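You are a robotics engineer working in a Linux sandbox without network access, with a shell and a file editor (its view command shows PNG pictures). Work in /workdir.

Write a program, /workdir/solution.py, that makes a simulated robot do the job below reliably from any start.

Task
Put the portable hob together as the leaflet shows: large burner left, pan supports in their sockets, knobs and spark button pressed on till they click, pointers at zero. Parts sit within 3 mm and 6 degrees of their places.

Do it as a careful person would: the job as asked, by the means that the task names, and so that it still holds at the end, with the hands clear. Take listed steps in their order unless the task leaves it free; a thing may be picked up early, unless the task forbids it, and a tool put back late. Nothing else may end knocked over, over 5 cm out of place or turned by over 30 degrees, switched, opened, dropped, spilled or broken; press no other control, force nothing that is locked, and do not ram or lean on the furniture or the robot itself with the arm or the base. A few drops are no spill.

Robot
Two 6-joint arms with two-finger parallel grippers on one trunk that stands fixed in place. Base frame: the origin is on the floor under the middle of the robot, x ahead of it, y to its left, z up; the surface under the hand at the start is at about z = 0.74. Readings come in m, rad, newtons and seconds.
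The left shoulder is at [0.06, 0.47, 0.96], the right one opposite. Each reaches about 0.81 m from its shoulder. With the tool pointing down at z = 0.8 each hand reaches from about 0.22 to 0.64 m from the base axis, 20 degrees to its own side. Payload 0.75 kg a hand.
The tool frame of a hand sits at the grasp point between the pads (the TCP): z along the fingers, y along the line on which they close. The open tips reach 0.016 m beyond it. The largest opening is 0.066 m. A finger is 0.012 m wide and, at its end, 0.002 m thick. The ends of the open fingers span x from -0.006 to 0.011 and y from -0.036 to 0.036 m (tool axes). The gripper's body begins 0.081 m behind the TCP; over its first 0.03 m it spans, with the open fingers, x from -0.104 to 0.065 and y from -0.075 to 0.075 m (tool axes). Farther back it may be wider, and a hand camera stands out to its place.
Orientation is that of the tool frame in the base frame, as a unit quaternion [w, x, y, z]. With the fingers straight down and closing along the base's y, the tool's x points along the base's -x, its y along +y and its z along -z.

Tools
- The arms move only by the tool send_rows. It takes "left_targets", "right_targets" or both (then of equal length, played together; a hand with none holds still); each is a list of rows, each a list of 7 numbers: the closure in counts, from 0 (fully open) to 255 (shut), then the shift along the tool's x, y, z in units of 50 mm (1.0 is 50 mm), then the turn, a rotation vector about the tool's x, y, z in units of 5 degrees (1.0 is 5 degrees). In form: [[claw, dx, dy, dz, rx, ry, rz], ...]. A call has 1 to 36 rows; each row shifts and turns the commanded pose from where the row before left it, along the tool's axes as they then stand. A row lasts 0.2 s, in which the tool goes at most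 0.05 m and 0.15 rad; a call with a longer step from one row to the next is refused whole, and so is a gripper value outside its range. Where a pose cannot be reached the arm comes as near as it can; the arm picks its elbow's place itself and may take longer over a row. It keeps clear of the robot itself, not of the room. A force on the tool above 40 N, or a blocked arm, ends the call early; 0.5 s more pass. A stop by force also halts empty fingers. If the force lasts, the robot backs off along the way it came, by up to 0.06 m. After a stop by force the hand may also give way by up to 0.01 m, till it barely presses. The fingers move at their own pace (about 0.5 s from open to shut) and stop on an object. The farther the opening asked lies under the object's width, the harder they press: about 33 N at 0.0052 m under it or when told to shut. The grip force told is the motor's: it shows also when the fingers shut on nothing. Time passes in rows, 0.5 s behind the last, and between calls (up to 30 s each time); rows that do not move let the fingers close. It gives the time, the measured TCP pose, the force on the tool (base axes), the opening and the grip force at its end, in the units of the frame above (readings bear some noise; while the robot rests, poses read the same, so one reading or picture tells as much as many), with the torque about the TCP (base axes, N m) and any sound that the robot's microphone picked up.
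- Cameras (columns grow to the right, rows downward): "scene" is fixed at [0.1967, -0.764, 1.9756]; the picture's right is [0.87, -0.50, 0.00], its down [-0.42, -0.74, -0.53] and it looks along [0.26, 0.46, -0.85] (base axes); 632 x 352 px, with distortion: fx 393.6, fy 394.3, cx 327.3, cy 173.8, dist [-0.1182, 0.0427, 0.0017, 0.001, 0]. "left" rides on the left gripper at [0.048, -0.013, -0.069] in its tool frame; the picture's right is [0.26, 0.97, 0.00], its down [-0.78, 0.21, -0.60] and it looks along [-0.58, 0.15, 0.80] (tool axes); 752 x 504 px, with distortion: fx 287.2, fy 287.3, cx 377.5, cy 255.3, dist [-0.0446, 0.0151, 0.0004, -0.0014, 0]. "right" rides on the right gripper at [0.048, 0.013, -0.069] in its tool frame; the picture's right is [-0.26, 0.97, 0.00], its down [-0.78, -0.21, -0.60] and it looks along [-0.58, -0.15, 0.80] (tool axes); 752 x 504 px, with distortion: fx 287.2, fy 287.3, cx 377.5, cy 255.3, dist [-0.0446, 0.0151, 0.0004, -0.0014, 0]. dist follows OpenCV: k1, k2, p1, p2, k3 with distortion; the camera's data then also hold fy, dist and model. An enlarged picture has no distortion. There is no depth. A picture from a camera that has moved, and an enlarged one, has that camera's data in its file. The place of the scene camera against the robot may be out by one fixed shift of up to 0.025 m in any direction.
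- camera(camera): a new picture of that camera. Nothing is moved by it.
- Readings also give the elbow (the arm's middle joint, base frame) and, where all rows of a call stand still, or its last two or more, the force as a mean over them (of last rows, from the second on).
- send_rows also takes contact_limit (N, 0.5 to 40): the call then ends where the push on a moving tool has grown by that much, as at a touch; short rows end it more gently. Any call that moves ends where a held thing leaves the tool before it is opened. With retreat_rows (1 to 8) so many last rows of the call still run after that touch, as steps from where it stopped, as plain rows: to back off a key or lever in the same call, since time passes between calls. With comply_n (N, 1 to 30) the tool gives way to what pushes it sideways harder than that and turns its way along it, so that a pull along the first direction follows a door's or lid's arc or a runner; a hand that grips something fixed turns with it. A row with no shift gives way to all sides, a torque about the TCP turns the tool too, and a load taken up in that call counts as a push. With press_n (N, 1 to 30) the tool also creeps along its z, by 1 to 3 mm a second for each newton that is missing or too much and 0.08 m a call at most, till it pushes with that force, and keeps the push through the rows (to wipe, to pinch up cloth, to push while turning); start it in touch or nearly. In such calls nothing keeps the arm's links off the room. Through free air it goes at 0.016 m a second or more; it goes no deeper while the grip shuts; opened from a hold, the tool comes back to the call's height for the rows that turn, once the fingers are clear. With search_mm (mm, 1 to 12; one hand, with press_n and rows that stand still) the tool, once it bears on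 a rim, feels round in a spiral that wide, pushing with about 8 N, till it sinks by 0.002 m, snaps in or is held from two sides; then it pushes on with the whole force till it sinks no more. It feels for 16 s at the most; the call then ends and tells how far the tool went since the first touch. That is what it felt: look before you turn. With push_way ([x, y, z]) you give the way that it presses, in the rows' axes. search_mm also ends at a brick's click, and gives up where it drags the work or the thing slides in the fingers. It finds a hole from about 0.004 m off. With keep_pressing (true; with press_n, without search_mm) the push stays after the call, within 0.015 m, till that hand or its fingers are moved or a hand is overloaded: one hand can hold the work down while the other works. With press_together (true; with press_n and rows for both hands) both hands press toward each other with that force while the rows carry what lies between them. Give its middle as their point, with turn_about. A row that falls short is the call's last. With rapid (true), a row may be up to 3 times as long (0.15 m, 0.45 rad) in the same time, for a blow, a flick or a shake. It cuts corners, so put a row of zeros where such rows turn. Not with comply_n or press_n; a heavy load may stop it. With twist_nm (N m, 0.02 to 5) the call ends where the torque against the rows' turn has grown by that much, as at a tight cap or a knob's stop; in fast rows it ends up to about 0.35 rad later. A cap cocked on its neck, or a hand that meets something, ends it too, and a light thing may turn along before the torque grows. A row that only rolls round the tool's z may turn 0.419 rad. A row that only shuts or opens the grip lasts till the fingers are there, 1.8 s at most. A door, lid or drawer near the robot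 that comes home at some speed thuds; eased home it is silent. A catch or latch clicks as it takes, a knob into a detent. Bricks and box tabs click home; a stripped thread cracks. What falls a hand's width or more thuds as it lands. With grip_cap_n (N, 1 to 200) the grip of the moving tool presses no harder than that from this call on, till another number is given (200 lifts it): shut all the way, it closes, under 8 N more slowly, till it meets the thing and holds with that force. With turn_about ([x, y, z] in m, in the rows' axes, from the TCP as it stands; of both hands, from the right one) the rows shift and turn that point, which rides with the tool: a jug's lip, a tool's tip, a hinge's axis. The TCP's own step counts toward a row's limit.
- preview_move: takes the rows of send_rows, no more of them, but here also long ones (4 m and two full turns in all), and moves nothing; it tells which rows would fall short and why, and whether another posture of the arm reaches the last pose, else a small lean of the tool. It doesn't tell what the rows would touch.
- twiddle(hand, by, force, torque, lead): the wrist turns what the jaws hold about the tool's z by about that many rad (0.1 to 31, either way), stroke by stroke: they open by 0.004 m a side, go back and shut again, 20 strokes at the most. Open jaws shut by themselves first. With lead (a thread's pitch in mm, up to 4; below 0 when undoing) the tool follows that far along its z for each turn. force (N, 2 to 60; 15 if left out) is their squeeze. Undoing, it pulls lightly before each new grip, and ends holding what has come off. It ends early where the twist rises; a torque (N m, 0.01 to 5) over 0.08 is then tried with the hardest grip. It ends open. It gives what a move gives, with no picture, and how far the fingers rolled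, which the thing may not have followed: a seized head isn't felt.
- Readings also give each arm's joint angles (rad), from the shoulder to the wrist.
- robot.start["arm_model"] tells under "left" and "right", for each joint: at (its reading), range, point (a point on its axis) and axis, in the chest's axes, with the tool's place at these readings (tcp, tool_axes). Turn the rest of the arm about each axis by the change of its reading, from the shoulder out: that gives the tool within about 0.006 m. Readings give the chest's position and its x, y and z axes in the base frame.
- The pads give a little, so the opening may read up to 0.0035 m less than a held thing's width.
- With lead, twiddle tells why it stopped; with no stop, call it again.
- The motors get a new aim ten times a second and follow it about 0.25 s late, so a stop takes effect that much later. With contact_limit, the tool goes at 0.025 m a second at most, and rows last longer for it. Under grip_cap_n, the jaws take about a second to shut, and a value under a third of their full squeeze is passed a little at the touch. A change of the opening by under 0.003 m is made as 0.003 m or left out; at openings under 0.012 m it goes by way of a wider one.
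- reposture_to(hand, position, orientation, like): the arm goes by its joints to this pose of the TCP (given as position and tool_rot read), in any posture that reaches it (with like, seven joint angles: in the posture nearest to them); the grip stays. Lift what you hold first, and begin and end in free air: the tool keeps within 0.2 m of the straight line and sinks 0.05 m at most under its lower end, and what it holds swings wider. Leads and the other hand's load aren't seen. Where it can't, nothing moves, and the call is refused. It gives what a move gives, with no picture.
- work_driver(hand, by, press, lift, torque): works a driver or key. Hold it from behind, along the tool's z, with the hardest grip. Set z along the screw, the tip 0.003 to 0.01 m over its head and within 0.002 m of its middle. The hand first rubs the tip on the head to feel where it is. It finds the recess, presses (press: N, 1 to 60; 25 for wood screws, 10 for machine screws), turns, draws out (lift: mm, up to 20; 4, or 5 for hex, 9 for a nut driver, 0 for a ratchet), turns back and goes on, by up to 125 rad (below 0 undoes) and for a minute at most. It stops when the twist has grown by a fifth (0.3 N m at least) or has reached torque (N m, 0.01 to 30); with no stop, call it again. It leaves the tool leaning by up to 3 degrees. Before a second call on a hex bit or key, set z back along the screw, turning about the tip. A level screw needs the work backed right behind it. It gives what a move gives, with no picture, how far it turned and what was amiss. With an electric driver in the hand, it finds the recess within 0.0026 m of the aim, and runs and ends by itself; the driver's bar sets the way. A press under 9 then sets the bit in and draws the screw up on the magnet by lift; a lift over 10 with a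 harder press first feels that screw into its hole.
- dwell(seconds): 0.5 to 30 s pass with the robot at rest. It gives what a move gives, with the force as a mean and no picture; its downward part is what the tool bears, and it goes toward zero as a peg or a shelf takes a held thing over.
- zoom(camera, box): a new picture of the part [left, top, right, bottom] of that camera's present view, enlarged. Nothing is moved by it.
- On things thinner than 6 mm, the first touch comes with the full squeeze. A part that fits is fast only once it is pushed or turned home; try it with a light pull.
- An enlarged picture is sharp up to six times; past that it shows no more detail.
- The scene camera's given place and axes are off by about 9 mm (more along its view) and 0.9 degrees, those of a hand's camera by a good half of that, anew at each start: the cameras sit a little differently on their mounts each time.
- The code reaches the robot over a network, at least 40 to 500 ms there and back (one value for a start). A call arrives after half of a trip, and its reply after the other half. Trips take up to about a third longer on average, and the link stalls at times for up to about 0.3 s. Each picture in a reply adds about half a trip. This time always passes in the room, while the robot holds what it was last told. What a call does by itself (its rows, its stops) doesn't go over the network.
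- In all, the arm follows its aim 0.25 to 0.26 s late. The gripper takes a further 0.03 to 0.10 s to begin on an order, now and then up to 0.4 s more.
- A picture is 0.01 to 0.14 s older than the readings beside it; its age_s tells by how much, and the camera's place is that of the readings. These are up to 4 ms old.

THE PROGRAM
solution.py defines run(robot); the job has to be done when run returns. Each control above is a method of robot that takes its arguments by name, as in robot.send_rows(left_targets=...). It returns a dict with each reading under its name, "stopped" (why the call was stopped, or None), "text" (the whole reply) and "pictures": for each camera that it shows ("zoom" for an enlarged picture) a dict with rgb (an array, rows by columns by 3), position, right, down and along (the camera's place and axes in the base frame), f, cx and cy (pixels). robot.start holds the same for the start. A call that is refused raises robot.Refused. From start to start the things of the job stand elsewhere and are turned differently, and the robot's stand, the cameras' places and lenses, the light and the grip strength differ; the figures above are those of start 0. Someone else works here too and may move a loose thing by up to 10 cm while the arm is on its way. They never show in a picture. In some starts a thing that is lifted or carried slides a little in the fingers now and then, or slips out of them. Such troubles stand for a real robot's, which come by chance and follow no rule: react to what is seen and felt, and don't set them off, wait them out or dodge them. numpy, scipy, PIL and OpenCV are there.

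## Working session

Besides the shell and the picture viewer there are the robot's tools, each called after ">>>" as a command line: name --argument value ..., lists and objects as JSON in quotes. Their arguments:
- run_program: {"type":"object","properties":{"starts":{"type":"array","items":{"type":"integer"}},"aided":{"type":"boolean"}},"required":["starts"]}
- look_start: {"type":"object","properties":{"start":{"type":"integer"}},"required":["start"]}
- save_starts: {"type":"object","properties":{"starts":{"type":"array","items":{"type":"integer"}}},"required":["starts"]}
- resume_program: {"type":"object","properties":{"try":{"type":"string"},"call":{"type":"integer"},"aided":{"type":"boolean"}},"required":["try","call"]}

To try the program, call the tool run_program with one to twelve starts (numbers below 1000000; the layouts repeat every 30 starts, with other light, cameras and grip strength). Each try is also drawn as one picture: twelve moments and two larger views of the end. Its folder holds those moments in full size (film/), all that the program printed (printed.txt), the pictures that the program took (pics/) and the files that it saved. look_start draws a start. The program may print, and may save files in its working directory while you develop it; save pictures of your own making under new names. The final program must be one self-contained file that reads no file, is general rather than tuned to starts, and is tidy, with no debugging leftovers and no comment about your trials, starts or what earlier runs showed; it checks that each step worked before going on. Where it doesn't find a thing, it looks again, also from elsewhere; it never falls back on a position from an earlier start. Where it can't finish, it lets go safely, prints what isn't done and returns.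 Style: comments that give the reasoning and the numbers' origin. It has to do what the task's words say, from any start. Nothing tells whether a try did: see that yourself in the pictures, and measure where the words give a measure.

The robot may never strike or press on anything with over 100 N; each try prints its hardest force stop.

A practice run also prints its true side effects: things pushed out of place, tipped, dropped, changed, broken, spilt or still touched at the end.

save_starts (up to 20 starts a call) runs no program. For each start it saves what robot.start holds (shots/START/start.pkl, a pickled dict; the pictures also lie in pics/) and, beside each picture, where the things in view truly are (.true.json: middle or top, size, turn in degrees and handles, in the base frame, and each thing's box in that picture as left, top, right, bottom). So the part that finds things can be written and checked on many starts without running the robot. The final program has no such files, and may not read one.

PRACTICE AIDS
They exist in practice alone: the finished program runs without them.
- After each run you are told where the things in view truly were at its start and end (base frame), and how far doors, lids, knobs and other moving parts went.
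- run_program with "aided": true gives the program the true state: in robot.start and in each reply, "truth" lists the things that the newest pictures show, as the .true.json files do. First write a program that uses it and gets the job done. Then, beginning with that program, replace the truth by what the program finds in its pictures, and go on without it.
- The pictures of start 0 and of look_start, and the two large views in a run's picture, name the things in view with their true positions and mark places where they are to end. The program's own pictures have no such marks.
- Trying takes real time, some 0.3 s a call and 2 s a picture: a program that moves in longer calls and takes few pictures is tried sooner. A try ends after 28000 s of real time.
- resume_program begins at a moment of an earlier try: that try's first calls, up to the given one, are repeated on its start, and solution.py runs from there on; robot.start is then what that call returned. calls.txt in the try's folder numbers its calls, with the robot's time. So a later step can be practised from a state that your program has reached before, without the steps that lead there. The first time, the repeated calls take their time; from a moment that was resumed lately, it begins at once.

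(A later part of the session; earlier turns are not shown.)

```bash
cd /workdir && cat src/g_job.py
```

```text
# ---------------------------------------------------------------- the job

def offset(seat, pose, kind):
    """How far a pose is from a seat: sideways and upward in mm, and turned in rad."""
    miss = (pose - seat)[:3, 3]
    return norm(miss[:2]), miss[2], wrap(yaw_of(inv(seat) @ pose), 2 * np.pi / kind.symmetry) if kind.symmetry else 0.0


class Job:
    def __init__(self, robot):
        self.room = Room()
        self.arms = [Arm(robot, 'right'), Arm(robot, 'left')]
        self.out = list(self.arms)          # the arms that are not parked
        self.arm = self.arms[0]             # the one that moved last
        self.load = None                    # the part that it holds
        self.picked_at = None               # its joint angles where it took that part
        self.hob_here = None                # the hob as seen since it last travelled

    # -- getting about

    def travel(self, arm, goal):
        """Move an arm, after parking the other: they share the room over the hob."""
        for other in [other for other in self.out if other is not arm]:
            self.park(other)
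        self.out, self.arm, self.hob_here = [arm], arm, None
        arm.follow(self.room.path(arm, goal, self.load), pace=42, gain=0.5)

    def park(self, arm):
        home = shift(330, 0.9 * arm.shoulder[1], TABLE + 290) @ leaning(0, 0.1)
        arm.follow(self.room.path(arm, arm.solve(home)[0]), pace=42)
        self.out.remove(arm)

    def nearest(self, place):
        return min(self.arms, key=lambda arm: norm(place - arm.shoulder))

    def go_over(self, arm, place, views=(), axis=UP):
        """Have the camera look down on a place, about along an axis but unlike those views. Returns whether it can."""
        q, rays = self.room.vantages(arm, place, [250])
        if len(q):
            way = norm(q - arm.q)
            likeness = sum(np.exp(-(norm(rays - unit(place - view.eye)) / 0.5) ** 2) for view in views)
            arm.claw = 0.0
            self.travel(arm, q[np.argmax(-5 * rays @ axis - 2 * likeness - 0.3 * way - 9 * (way < 0.5))])
        return len(q) > 0

    # -- seeing

    def calibrate(self, arm):
        """Find the hob, and learn from it how far the arm and its camera are from what they read."""
        room, known = self.room, self.room.hob is not None
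        for place in ([room.hob[:3, 3]] if known else []) + list(grid([500, 400], [-60, 100, -220], [HOB_TOP])):
            fit = self.go_over(arm, place) and find_hob(arm.look())
            if fit:
                break
        else:
            raise Setback('the hob is not to be seen')
        room.hob = room.hob if known else on_table(fit.pose)
        tried = [arm.q]
        for _ in range(16):
            if fit:
                arm.note_hob(fit)
                room.hob = arm.calibrate(room.hob, 0.01 if known else 50)
            if len(arm.sightings) >= 6 and arm.knows_fingertips:
                return
            # Each next view is from the posture least like those before, which tells the errors apart.
            q, _ = room.vantages(arm, apply(room.hob, np.array([-50, 0, 0])), [180, 260], 45)
            novelty = np.min([norm((q - seen) * [3, 3, 3, 1, 2, 1]) for seen in tried], axis=0)
            self.travel(arm, q[np.argmax(novelty - 0.35 * norm(q - arm.q))])
            tried.append(arm.q)
            fit = find_hob(arm.look())
            if fit and not arm.knows_fingertips:
                arm.find_fingertips()
        raise Setback('the %s arm could not be calibrated' % arm.side)

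    def see_hob(self, view, place):
        """The hob as this picture shows it round a place on it, which cancels the error left in this posture.

        The wider the search, the more of the hob's outline it takes to be believed.
        """
        room = self.room
        view = view.behind(room.blinds())
        for start, sigma, support, count in ((self.hob_here, [0.003, 0.003, 0.003, 0.8, 0.8, 0.8], 0.6, 15),
                                             (room.hob, [0.006, 0.006, 0.006, 3, 3, 1.5], 0.6, 15),
                                             (room.hob, [0.006, 0.006, 0.05, 20, 20, 1.5], 0.7, 60)):
            fit = start is not None and Fit(view, hob_outline, start, sigma, start @ place)
            if fit and fit.support > support and fit.count > count:
                self.hob_here = fit.pose
                if fit.count > 60 and norm(((fit.pose - room.hob) @ place)[:2, 3]) > 3.5:      # more than the arm errs
                    room.move_hob(on_table(fit.pose))
                break
        self.hob_here = room.hob if self.hob_here is None else self.hob_here
        return self.hob_here

    def see_held(self, goal):
        """Measure the held part and the hob in one picture. Returns where the goal is, and whether the part showed."""
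        arm, part, hob = self.arm, self.load, self.room.hob
        if not part.kind.fills(arm.opening):
            raise Setback('it has slipped out of the fingers')
        part.pose = arm.grip @ arm.held
        view = arm.look(np.vstack([apply(part.pose, part.kind.hull()), apply(hob @ goal, ring_points(80, 0, 12))]))
        fit = locate_held(view.behind([(hob, hob_hides)]), part.kind, part.pose, arm.grip, self.hob_here is None)
        made_out = fit.support > 0.3 and fit.count > 15
        if made_out:
            part.pose, arm.held = fit.pose, inv(arm.grip) @ fit.pose
        return self.see_hob(view, goal) @ goal, made_out

    def is_seated(self, part):
        """Whether a part that stands free is in its seat, well within the task's 3 mm and 6 degrees.

        Glare or hidden edges can spoil one picture, so it takes three, from different sides, to say no.
        """
        room, kind, views = self.room, part.kind, []
        if part.is_overturned or offset(room.hob @ part.seat, part.pose, kind)[0] > 15 or tilt_of(part.pose) > 0.2:
            return False
        for again in (False, True, True):
            if again:
                self.go_over(self.arm, part.pose[:3, 3], views[1:])
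            view = self.arm.look(apply(part.pose, ring_points(85, 0, 12)))
            seat = self.see_hob(view, part.seat) @ part.seat
            views.append(room.before(view, part))
            start = seat @ turn(2, yaw_of(inv(seat) @ part.pose))
            snug, free = locate(views[-1], kind, start, 1.2, 0.3, 0.003), locate(views[-1], kind, start, 4, 3, 0.03)
            aside, _, askew = offset(seat, snug.pose, kind)
            fits = snug.support > max(0.55, free.support - 0.25) and snug.count > 20
            if fits and aside < 2.7 and abs(askew) < 5 * DEG and (part.clicked or not kind.clicks):
                part.pose = room.hob @ part.seat @ inv(seat) @ snug.pose
                return True
        part.pose = snug.pose
        if not fits and not self.survey(part, snug.pose):
            raise Setback('it is not where it was put')
        return False

    def take_stock(self, view):
        """Give each part that is missing a place, if the picture shows one of its kind that is not accounted for.

        Caps are plain discs, which many things resemble. They come last, when the others block the sight.
        """
        room = self.room
        for kind in sorted(dict.fromkeys(part.kind for part in room.parts), key=lambda kind: isinstance(kind, Cap)):
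            missing = [part for part in room.parts if part.kind is kind and part.pose is None]
            levels = {BOARD - 2, HOB_TOP} | {HOB_TOP + part.seat[2, 3] for part in missing if part.seat[2, 3] > 10}
            for level in sorted(levels) if missing else ():
                for pose in spot(room.before(view), kind, level):
                    place = apply(inv(room.hob), pose[:3, 3])
                    rivals = [other for other in room.others(None) if other.kind is kind or not other.fitted]
                    taken = any(norm((other.pose - pose)[:2, 3]) < 20 for other in rivals)
                    if missing and not taken and over_hob(place) == (level > BOARD) and place[0] < LEAFLET_X + 40:
                        missing.pop(0).pose = pose

    def search(self, wanted, near=None):
        """Look over the table till those parts are found upright: first near a place, or else beside the hob."""
        room, eyes = self.room, []
        cells = grid(np.arange(-220, 141, 30), np.arange(-540, 541, 30), [0.0])
        beside = ~over_hob(cells)
        cells = apply(room.hob, cells + np.outer(beside, (BOARD - HOB_TOP) * UP))
        apart = norm(cells[:, None] - cells)
        if near is None:
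            at_hand = (apart[~beside].min(axis=0) < 290) & (np.abs(cells[:, 1] - room.hob[1, 3]) > 200)
            hope = np.where(beside & at_hand, 1, 0.05)
        else:
            hope = 0.01 + np.exp(-(norm((cells - near)[:, :2]) / 110) ** 2)
        for _ in range(24):
            if all(part.pose is not None for part in wanted):
                break
            at_work = np.array([self.nearest(cell) in self.out for cell in cells])
            best = np.argmax((apart < 100) @ hope * (1 + 2 * at_work))
            arm = self.nearest(cells[best])
            q, _ = room.vantages(arm, cells[best], [260, 320])
            hope[apart[best] < 50] *= 0.5
            if len(q):
                cameras = arm.camera_at(q)
                seen = in_sight(cameras, cells)
                stale = sum(norm(cameras[:, :3, 3] - eye) < 80 for eye in eyes)     # it would show the same again
                choice = np.argmax(seen @ hope * (1 - 0.04 * norm(q - arm.q)) / (1 + stale))
                hope[seen[choice]] *= 0.15
                eyes.append(cameras[choice, :3, 3])
                arm.claw = 0.0
                self.travel(arm, q[choice])
                self.take_stock(arm.look())

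    def survey(self, part, guess):
        """Look from three to five sides at where a part seems to lie and how it leans. Returns whether it is there.

        An overturned ring or cap would pass for an upright one, so that is ruled out first.
        """
        views, guesses = [], [guess]
        middle = apply(guess, part.kind.height / 2 * UP)
        part.pose = guess                   # the hand keeps clear of it
        while len(views) < 5 and self.go_over(self.nearest(middle), middle, views, guesses[0][:3, 2]):
            views.append(self.room.before(self.arm.look(middle + ring_points(part.kind.radius + 45, 0, 12)), part))
            for kind in part.kinds[::-1]:
                guesses = [fit.pose for fit in spot_aslant(views[-1], kind, middle, 30)[:3]] + guesses
            if len(views) >= 3:
                for kind in part.kinds[::-1]:
                    pose = agreed(views, kind, guesses)
                    if pose is not None:
                        part.kind, part.pose = kind, pose
                        return True
                if len(guesses) == 1:
                    break
        part.lose()
        return False

    def look_about(self, part, place, views):
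        """Add a close view of a place to those views. Returns whether that has led to a part that was lost."""
        room, kind, arm = self.room, part.kind, self.nearest(place)
        if not self.go_over(arm, place, views):
            return False
        self.take_stock(arm.look())
        if part.pose is not None:
            return self.survey(part, part.pose)
        views.append(room.before(arm.look(place + ring_points(kind.radius + 90, 0, 12)), part))
        # The other part of its sort, seen nearer or farther, would pass for it.
        twins = [other.pose for other in room.others(part) if type(other.kind) is type(kind)]
        for fit in clearest_first(fit for either in part.kinds for fit in spot_aslant(views[-1], either, place, 60)):
            sights = unit(apply(np.array([fit.pose] + twins), kind.height / 2 * UP[None])[:, 0] - views[-1].eye)
            if np.all(norm(sights[1:] - sights[0]) > 0.05):
                return self.survey(part, fit.pose)
        return False

    def find(self, part):
        """Look for a part that is lost. Returns whether it is found.

        If it has fallen, it may lean on anything. So the places round where it was last get a close
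        look, the nearer ones more than once, before the whole table is searched.
        """
        near = part.lost_at
        if near is not None:
            steps = 80 * grid(np.arange(-2, 3), np.arange(-2, 3), [0])
            hope, views = np.exp(-norm(steps) / 50), [[] for _ in steps]
            for _ in range(30):
                best = np.argmax(hope)
                hope[best] *= 0.15
                if self.look_about(part, np.r_[near[:2], HOB_TOP] + steps[best], views[best]):
                    return True
        for _ in range(2):
            self.search([part], near)
            if part.pose is not None and self.survey(part, part.pose):
                return True
        return False

    def look_round(self, part):
        """Find the loose neighbours of a part anew: someone may have moved one into the way."""
        place = part.pose[:3, 3]
        near = [other for other in self.room.others(part) if not other.fitted and norm(other.pose[:3, 3] - place) < 250]
        for other in near:
            other.lose()
        self.search(near, place)

    # -- handling

    def route(self, part):
        """The next move for a part: the arm, the goal in the hob's frame, and the grip there and at the part.

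        If no arm can take it straight to its seat, it is first put down where one can. An overturned
        one is bound for a brink instead, since no wrist can turn it all the way over the table.
        """
        room = self.room
        ends = room.beside_spindles(part, part.kind.brinks()) if part.is_overturned else [part.seat]

        def best(source, goals):
            plans = [(*room.plan(arm, part, source, room.hob @ T), arm, T) for arm in self.arms for T in goals]
            return min(plans, key=lambda way: way[0], default=[np.inf])

        ways = [best(part.pose, ends)]
        if ways[0][0] > 7:          # an easy move costs about 3
            for stop in room.stops(part):
                cost, *way = best(part.pose, [stop])
                if np.isfinite(cost):
                    ways.append((cost + best(room.hob @ stop, ends)[0], *way))
        cost, *way = min(ways, key=lambda way: way[0])
        if not np.isfinite(cost):
            part.lose()             # it may have been seen amiss
            raise Setback('no arm can take it to its seat')
        return way

    def pick(self, arm, part, hold):
        """Come down on a part in steps, measuring it on the way, and lift it out of what it stands in."""
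        kind, planned = part.kind, part.pose[:3, 3]
        tilt = 0.008 if tilt_of(part.pose) < 0.1 else min(kind.sway, 0.03)

        def grip(gap):
            """The grip pose, drawn back till the fingertips are that far over the part."""
            T = settled(part.pose) @ hold
            return T if gap is None else shift(kind.way_out(T) * (gap + kind.height - kind.grip_height)) @ T

        arm.claw = claw_for(kind.opening)
        for gap, aside, depth in ((28, 8, 3), (10, 2, 2)):
            self.travel(arm, arm.reach(grip(gap)))
            view = arm.look(apply(part.pose, ring_points(kind.radius + 2 * aside + 12, kind.height / 2, 12)))
            fit = locate(self.room.before(view, part), kind, settled(part.pose), aside, depth, tilt)
            if fit.support < 0.42 or fit.count < 15:
                part.lose()
                raise Setback('it is not where it was expected')
            part.pose = fit.pose
            if norm(part.pose[:3, 3] - planned) > 12:
                raise Setback('it has moved')
        for gap, within in ((6, [4, 1.8, 7]), (None, [2.5, 1.8, 2.2])):
            if not arm.close_in(grip(gap), kind.way_out(grip(gap)), within):
                arm.follow([arm.reach(grip(40))], pace=12, gain=0)
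                self.look_round(part)
                raise Setback('the fingers do not get to it')
        held = inv(arm.grip) @ part.pose
        arm.held = shift(0, -apply(held, hold[:3, 3])[1], 0) @ held          # the fingers centre it as they close
        self.load, self.picked_at, arm.sounds = part, arm.q, ''
        arm.set_opening(0)
        if not kind.fills(arm.opening):
            raise Setback('the fingers did not close on it')
        self.lift(kind.entry + 12)

    def lift(self, height):
        self.arm.follow([self.arm.aim(self.arm.grip[:3, 3] + height * UP)], pace=7, gain=0.3)

    def place(self, goal):
        """Lower the held part into its goal and see that it is in.

        It comes down in steps, so that the shoulder's friction always pulls the same way. The first
        step into the guide is 8 mm, which bears on a rim with 10 N if the part has missed. Bearing
        down makes the soft arm creep outward, so it aims 0.7 mm short, from where a chamfer leads in.
        """
        arm, part, kind = self.arm, self.load, self.load.kind
        home = -kind.entry - 2

        def over(gap):
            short = 0.7 * unit((arm.shoulder - seat[:3, 3]) * [1, 1, 0])
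            return arm.reach(shift(short + (kind.entry + gap) * UP) @ seat @ inv(arm.held), arm.held[:3, 3])

        seat = self.room.hob @ goal
        for _ in range(6):
            self.travel(arm, over(26))
            for gap in (15, 7, None):
                seat, made_out = self.see_held(goal)
                if gap:
                    arm.follow([over(gap)])
            if not made_out:
                raise Setback('it has shifted too far in the fingers')
            depth = max(home, -8)
            arm.follow([over(2), over(depth)], pace=4, gain=0)
            for patience in (2, 1, 0):
                seat, made_out = self.see_held(goal)
                aside, above, _ = offset(seat, part.pose, kind)
                down = made_out and above < (2.5 if depth > home else max(2.5, kind.entry / 2))
                if 'snap' in arm.sounds or down and aside < (1.8 if patience else 2.5):
                    return
                if not (patience and made_out and aside < 3 and (down or above < kind.entry - 2.5)):
                    break
                depth = home
                arm.follow([over(home)], pace=4, gain=np.array([0.6, 0.6, 0]))
            self.lift(kind.entry + 16 - above)
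        raise Setback('it does not go in')

    def topple(self, brink):
        """Set the held part down on its edge and let it fall over. Where it comes to lie has to be seen."""
        arm, part = self.arm, self.load
        grip = self.room.hob @ brink @ inv(arm.held)
        self.travel(arm, arm.reach(shift(25 * UP) @ grip))
        arm.follow([arm.reach(grip)], pace=4, gain=0)
        part.pose = arm.grip @ arm.held
        self.release()
        part.lose()

    def press(self):
        """Bear down harder and harder till the part snaps onto its spindle; push fits take up to 30 N."""
        arm, start = self.arm, self.arm.q
        for force in (9, 16, 24, 31):
            if 'snap' in arm.sounds or arm.push(start, force):
                break
        arm.follow([arm.q], gain=0)

    def release(self):
        """Open the fingers and draw them back clear of the part."""
        arm, kind = self.arm, self.load.kind
        self.load.clicked = 'snap' in arm.sounds
        self.load = arm.held = None
        arm.set_opening(kind.opening)
        rise = kind.height - kind.grip_height + 24
        arm.follow([arm.aim(arm.grip[:3, 3] + kind.way_out(arm.grip) * rise)], pace=8, gain=0.3)

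    def move(self, part):
        """One leg of a part's way to its seat."""
        start, end, arm, goal = self.route(part)
        self.pick(arm, part, start)
        if tilt_of(goal) > np.pi / 2:
            return self.topple(goal @ end @ inv(start))
        self.place(goal @ end @ inv(start))
        if part.kind.clicks and goal is part.seat:
            self.press()
        self.release()

    def recover(self):
        """Free the hand after a setback. What it holds goes back to where it came from, unless it has clicked on."""
        arm, part = self.arm, self.load
        if part is None:
            return
        clicked = 'snap' in arm.sounds
        if part.kind.fills(arm.opening) and not clicked:
            self.lift(part.kind.entry + 12)
            self.travel(arm, arm.raised(self.picked_at, part.kind.entry + 12))
            arm.follow([self.picked_at], pace=5)
        part.pose = arm.grip @ arm.held
        if not clicked:
            part.lose()
        self.release()

    # -- the whole

    def install(self, part):
        """Bring a part into its seat, starting afresh after each setback."""
        part.fitted = False
        for _ in range(14):
            try:
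                self.recover()
                if part.pose is None and not self.find(part):
                    break
                part.fitted = self.is_seated(part)
                if part.fitted:
                    return
                self.move(part)
            except Setback as setback:
                print('%s: %s' % (part.name, setback))
        raise Setback('the %s could not be fitted' % part.name)

    def prepare(self):
        for arm in self.arms:
            arm.restart()
        for arm in self.arms:
            self.calibrate(arm)
        self.search(self.room.parts)

    def review(self):
        """Later steps may have knocked what was fitted before: see to all that lies open on top once more."""
        for side in (LEFT, RIGHT):
            on_top = [part for part in self.room.parts if part.kind.on_top and (part.seat[1, 3] >= 0) == (side > 0)]
            for part in on_top:
                place = part.pose[:3, 3]
                self.go_over(self.nearest(place), place)
                self.install(part)

    def finish(self):
        """Let go, and take the hands clear."""
        self.recover()
        for arm in list(self.out):
            arm.claw = 0.0
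            self.park(arm)


def run(robot):
    job = Job(robot)
    try:
        job.prepare()
        for part in job.room.parts:
            job.install(part)
        job.review()
    except (Setback, robot.Refused) as trouble:
        print('Giving up: %s' % trouble)
    for _ in range(3):
        try:
            job.finish()
            break
        except (Setback, robot.Refused) as trouble:
            print('Taking the hands clear: %s' % trouble)
    missing = [part.name for part in job.room.parts if not part.fitted]
    print('Not fitted: ' + ', '.join(missing) if missing else 'The hob is put together.')
```

```bash
cd /workdir && cat src/f_room.py && cat xflip.py && cat build.py
```

```text
# ---------------------------------------------------------------- the room, and ways through it

def hand_points(opening):
    """Points on the hand's underside, in the grip frame: fingers, their rail, the camera, the block opposite."""
    back = np.array([0, 3, 6, 10, 15, 21, 28, 36, 45, 55, 66, 78.0])[:, None]
    edges = [((4.95, 0), (0.37, 0.1)), ((-4.95, 0), (-0.36, 0.1)),          # corners of a fingertip, and how
             ((4.95, 2.1), (0.21, 0.44)), ((-4.95, 2.1), (-0.21, 0.44))]    # the finger widens from each
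    finger = np.vstack([[x, y + opening / 2, 0] + back * [dx, dy, -1] for (x, y), (dx, dy) in edges])
    rail = grid([-30, 26], np.linspace(-75, 75, 11), [-95])
    camera = grid([38, 63], [-25, 0, 25], [-82, -105])
    block = grid([-67, -87, -106], [-22, 0, 22], [-106, -130])
    wrist = np.vstack([ring_points(40, z, 8) for z in (-170, -220)])
    return np.vstack([finger, finger * [1, -1, 1], rail, camera, block, wrist])


class Part:
    """One piece of the kit: its seat in the hob's frame, and its pose when it was last seen."""

    def __init__(self, name, kind, x, y, z, yaw=0.0):
        self.name, self.kind, self.seat = name, kind, shift(x, y, z) @ turn(2, yaw)
        self.kinds = [kind, kind.overturned] if kind.overturned else [kind]       # what it may show itself as
        self.pose, self.fitted, self.clicked = None, False, False
        self.lost_at = None         # where to look for it when its pose is not known

    @property
    def is_overturned(self):
        return self.kind is not self.kinds[0]

    def lose(self):
        if self.pose is not None:
            self.kind, self.pose, self.lost_at = self.kinds[0], None, self.pose[:3, 3]


def kit():
    """The parts in the leaflet's order. Of each pair, the one that may have to change hands comes first."""
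    liner, support, knob = Liner(), Support(), Knob()
    return [Part('right drip liner', liner, 0, RIGHT, 0), Part('left drip liner', liner, 0, LEFT, 0),
            Part('small burner head', Head(22), 0, RIGHT, 0.5), Part('large burner head', Head(29), 0, LEFT, 0.5),
            Part('large flame ring', Ring(29, 19), 0, LEFT, 28), Part('small flame ring', Ring(22, 12), 0, RIGHT, 28),
            Part('large burner cap', Cap(29), 0, LEFT, 38.5), Part('small burner cap', Cap(22), 0, RIGHT, 38.5),
            Part('left pan support', support, 0, LEFT, 0, 45 * DEG),
            Part('right pan support', support, 0, RIGHT, 0, 45 * DEG),
            Part('right knob', knob, SPINDLE_X, RIGHT, 1.2), Part('spark button', Button(), SPINDLE_X, 0, 1.2),
            Part('left knob', knob, SPINDLE_X, LEFT, 1.2)]


class Room:
    """What is known to stand on the table."""

    FAR = 50.0      # clearances are not told apart beyond this

    def __init__(self):
        self.hob = None
        self.parts = kit()

    def others(self, part):
        return [other for other in self.parts if other is not part and other.pose is not None]

    def blinds(self, part=None):
        """All parts but that one, as things that block the sight."""
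        return [(other.pose, other.kind.hides) for other in self.others(part)]

    def before(self, view, part=None):
        """The view with all that may hide a part: the hob and the other parts."""
        return view.behind(self.blinds(part) + [(self.hob, hob_hides)])

    def move_hob(self, hob):
        """The hob stands loose; where it is shifted, all that is on it goes along."""
        for part in self.others(None):
            if over_hob(apply(inv(self.hob), part.pose[:3, 3])):
                part.pose = hob @ inv(self.hob) @ part.pose
        self.hob = hob

    def clearance(self, X, part=None):
        """How far each point is from everything but that part."""
        if self.hob is None:
            return np.minimum(X[..., 2] - HOB_TOP - 70, self.FAR)
        on_hob = apply(inv(self.hob), X)
        body = np.max(np.abs(on_hob - HOB_MIDDLE) - HOB_HALF, axis=-1)
        floor, back = BOARD, LEAFLET_X
        if part is not None and part.pose is not None:       # where a part lies, neither a board nor the leaflet is
            floor = np.clip(part.pose[2, 3], TABLE, BOARD)
            back = max(back, (inv(self.hob) @ part.pose)[0, 3] + min(part.kind.radius, 30))
        leaflet = np.maximum(0.9 * (back + 0.45 * (X[..., 2] - TABLE) - on_hob[..., 0]),      # it leans back
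                             np.abs(on_hob[..., 1] - LEAFLET_Y) - LEAFLET_HALF)
        gap = np.minimum.reduce([body, leaflet, X[..., 2] - floor]).clip(max=self.FAR)
        groups = [(other.pose, other.kind.columns) for other in self.others(part)] + [(self.hob, HOB_COLUMNS)]
        for T, columns in groups:
            radii = columns[:, 2]
            tops = apply(T, columns[:, [0, 1, 3]]) + np.outer(radii * np.sin(tilt_of(T)), UP)
            extent = (norm(tops[:, :2] - T[:2, 3]) + radii).max()
            near = (X[..., 2] < tops[:, 2].max() + gap) & (norm(X[..., :2] - T[:2, 3]) < extent + gap)
            aside = np.abs((X[near][:, :2] @ [1, 1j])[:, None] - tops[:, :2] @ [1, 1j]) - radii
            gap[near] = np.minimum(gap[near], np.maximum(aside, X[near][:, 2:] - tops[:, 2]).min(axis=1))
        return gap

    def costs(self, arm, grips, part):
        """The joint angles for grip poses at a part, and how awkward each is (infinite: not possible)."""
        q, ok = arm.solve(grips)
        points = hand_points(part.kind.opening)
        margin = 1.5 + 0.05 * norm(points)            # the hand's turn is less certain than its place
        room = np.min(self.clearance(apply(grips[ok], points), part) / margin, axis=-1)
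        cost = np.full(ok.shape, np.inf)
        strain = 0.15 / q[ok, 4] + 0.3 / (q[ok, 2] - 0.25) + 0.1 * q[ok, 3] ** 2
        cost[ok] = np.where(room > 0.1, 3 / np.abs(room) + 10 * (room < 1) + strain, np.inf)
        return q, cost

    def plan(self, arm, part, source, goal):
        """The best way for an arm to move a part: its cost, and the grip poses in the part's and the goal's frame."""
        kind = part.kind
        holds, effort = kind.grips()
        steps = kind.symmetry or 72
        turns = turn(2, np.arange(steps) * 2 * np.pi / steps)
        holds = turns @ holds[:, None]
        (q_from, cost_from), (q_to, cost_to) = (self.costs(arm, T @ holds, part) for T in (source, goal))
        total = effort[:, None, None] + cost_from[:, :, None] + cost_to[:, None]
        total += 0.1 * np.abs(q_from[:, :, None] - q_to[:, None]).max(axis=-1)
        grip, i, j = np.unravel_index(np.argmin(total), total.shape)
        return total[grip, i, j], holds[grip, i], holds[grip, j]

    def beside_spindles(self, part, rests):
        """Those poses at each place beside the spindles where there is room for the part, in the hob's frame."""
        rim = ring_points(part.kind.radius, 5, 16)
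        places = [shift(SPINDLE_X, y, 0) for y in (45, -45, 145, -145) if part.kind.radius < 30]
        return [T @ rest for T in places if self.clearance(apply(self.hob @ T, rim), part).min() > 4 for rest in rests]

    def stops(self, part):
        """Free places on the hob, in its frame, where a part can be put down and taken anew."""
        kind = part.kind
        rests = [rest for rest in kind.rests() if tilt_of(rest) < tilt_of(part.pose) + 0.7]      # it is not laid down
        stops = self.beside_spindles(part, rests)
        if isinstance(kind, (Liner, Head)):          # with a hole or a stem, it can stand on the other burner's boss
            twin, = (other for other in self.parts if type(other.kind) is type(kind) and other is not part)
            if twin.pose is None or norm((self.hob @ twin.seat - twin.pose)[:2, 3]) > 40:
                stops.append(twin.seat)
        return stops

    def path(self, arm, goal, load=None):
        """Joint angles up, across and down to the goal, no higher than clears the hand and its load."""
        points = hand_points(arm.opening)
        if load is not None:
            points = np.vstack([points, apply(arm.held, load.kind.hull())])
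        ends = np.array([arm.q, goal])
        lowest = apply(arm.grip_at(ends), points)[..., 2].min(axis=1)
        at_ends = self.clearance(apply(arm.grip_at(ends), points), load).min(axis=1)
        wanted = 22.0 if np.abs(goal - arm.q).max() > 0.2 else min(at_ends.min() - 2, 22.0)
        for level in lowest.min() + np.arange(0, 260, 10):
            raised = np.array([arm.raised(q, max(level - z, 0)) for q, z in zip(ends, lowest)])
            if self.clearance(apply(arm.grip_at(np.linspace(*raised, 30)), points), load).min() >= wanted:
                break
        return [q for q, z in zip(raised, lowest) if level > z] + [goal]

    def vantages(self, arm, target, distances, margin=30.0):
        """Joint angles from which the camera sees the target past the fingers, and its lines of sight from there."""
        azimuth, lean, roll, distance = grid(np.arange(-7, 8) * 0.25, np.arange(1, 8) * 0.12,
                                             np.arange(8) * np.pi / 4, distances).T
        grips = leaning(azimuth, lean, roll)
        cameras = grips @ arm.grip_to_camera
        rays = cameras[:, :3, :3] @ unit(np.array([0, -0.42, 1]))
        grips[:, :3, 3] = target - rays * distance[:, None] - cameras[:, :3, 3]
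        q, ok = arm.solve(grips)
        ok &= (rays[:, 2] < -0.7) & (np.abs(q[:, 3]) < 2) & (q[:, 4] > 0.3) & (q[:, 2] > 0.45)
        ok[ok] = self.clearance(apply(grips[ok], hand_points(FULL_OPENING))).min(axis=1) >= margin
        return q[ok], rays[ok]

class Skip(Exception): pass
def truth_of(robot,part):
    for l in robot.log[::-1]:
        for t in l[3].get('truth') or []:
            if t['name']==part.name: return t,l[0]
    return None,None
def flip(job,part):
    """development only: overturns an upright part"""
    room,k=job.room,part.kind; o=k.overturned
    prof=[(r,k.height-z) for r,z in o.profile]+[(o.spigot,0)]
    rests=[]
    for tilt in np.array([128,136] if isinstance(k,Head) else [115])*DEG:
        depth=max(r*np.sin(tilt)-z*np.cos(tilt) for r,z in prof)
        rests+=list(turn(2,np.arange(90,271,45)*DEG)@shift(-30,0,depth)@turn(1,tilt))
    old=k.grips; lean=np.arange(37,53,3)*DEG
    k.grips=lambda:(shift(0,0,{Head:30,Ring:12,Cap:10.5}[type(k)])@leaning(0,lean,np.pi)@shift(0,0,4),0*lean)
    c,start,end,arm,goal=min(((*room.plan(a,part,part.pose,room.hob@g),a,g) for a in job.arms for g in room.beside_spindles(part,rests)),key=lambda w:w[0]-40*tilt_of(w[4]))
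    del k.grips
    print('FLIPPING',part.name,'cost %.1f tilt %.0f'%(c,tilt_of(goal)/DEG))
    if not np.isfinite(c): raise Skip()
    job.pick(arm,part,start); job.topple(goal@end@inv(start))
def carry(job,part,rng):
    """development only: lets the overturned part fall somewhere near its board"""
    room=job.room; side=1 if isinstance(part.kinds[0],Head) else -1
    for n in range(40):
        X=np.r_[rng.uniform(-170,70),side*rng.uniform(225,300),BOARD-HOB_TOP]
        if room.clearance(apply(room.hob@shift(X),np.vstack([ring_points(part.kind.radius,22,12),[0,0,22]])),part).min()<1: continue
        goal=shift(X+22*UP)
        c,start,end,arm=min(((*room.plan(arm,part,part.pose,room.hob@goal),arm) for arm in job.arms),key=lambda w:w[0])
        if c>10: continue
        print('CARRYING',part.name,X.round(),'cost %.1f'%c)
        job.pick(arm,part,start); job.topple(goal@end@inv(start)); return
def main(robot):
    rng=np.random.default_rng(START+SEED); st=instrument(robot)
    job=Job(robot); job.prepare(); stock,find=Job.take_stock,Job.find
    def stock2(j,view):
        st['looks']+=1
        if st['looks']>6: raise Skip()
        stock(j,view)
    def find2(j,part):
        st['left']-=1
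        if st['left']<0: raise Skip()
        st['looks']=0
        try: r=find(j,part)
        except Skip:
            t,n=truth_of(robot,part); print('NOT FOUND',part.name,t,n)
            if not t or 3<t['tilt']<177: raise
            part.kind=part.kinds[t['tilt']>90]; part.pose=shift(np.array(t['centre'])*1e3-part.kind.height/2*UP); r=True
        t,n=truth_of(robot,part); print('FOUND',part.name,r,type(part.kind).__name__,r and round(tilt_of(part.pose)/DEG),'| true',t and (t['centre'],t['tilt']),n)
        return r
    Job.take_stock,Job.find=stock2,find2
    for i,part in enumerate(job.room.parts[:8]):
        st['left']=7; st['looks']=0
        if i<2 and not LINERS: continue
        try:
            if i in WHICH[START%2]:
                try:
                    flip(job,part); job.find(part)
                    if part.is_overturned and rng.random()<CARRY: carry(job,part,rng)
                except Setback as e: print('FLIP FAILED',e)
            job.install(part); print('INSTALLED',part.name)
        except (Skip,Setback) as e:
            print('SKIPPED',part.name,repr(e)); job.recover(); part.pose=None; part.kind=part.kinds[0]
        if i>=max(WHICH[START%2]): break
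    job.finish()
SEED,CARRY,LINERS,WHICH=0,1,False,[(3,5,6),(2,4,7)]
def run(robot): dev(main,robot)
import sys,glob
lib=''.join(open(f).read() for f in sorted(glob.glob('/workdir/src/*.py')))
open('/workdir/lib.py','w').write(lib)
if len(sys.argv)>1:
    open('/workdir/solution.py','w').write(lib if sys.argv[1]=='final' else lib.replace('def run(robot)','def run_job(robot)')+open('/workdir/harness.py').read()+open(sys.argv[1]).read())
```

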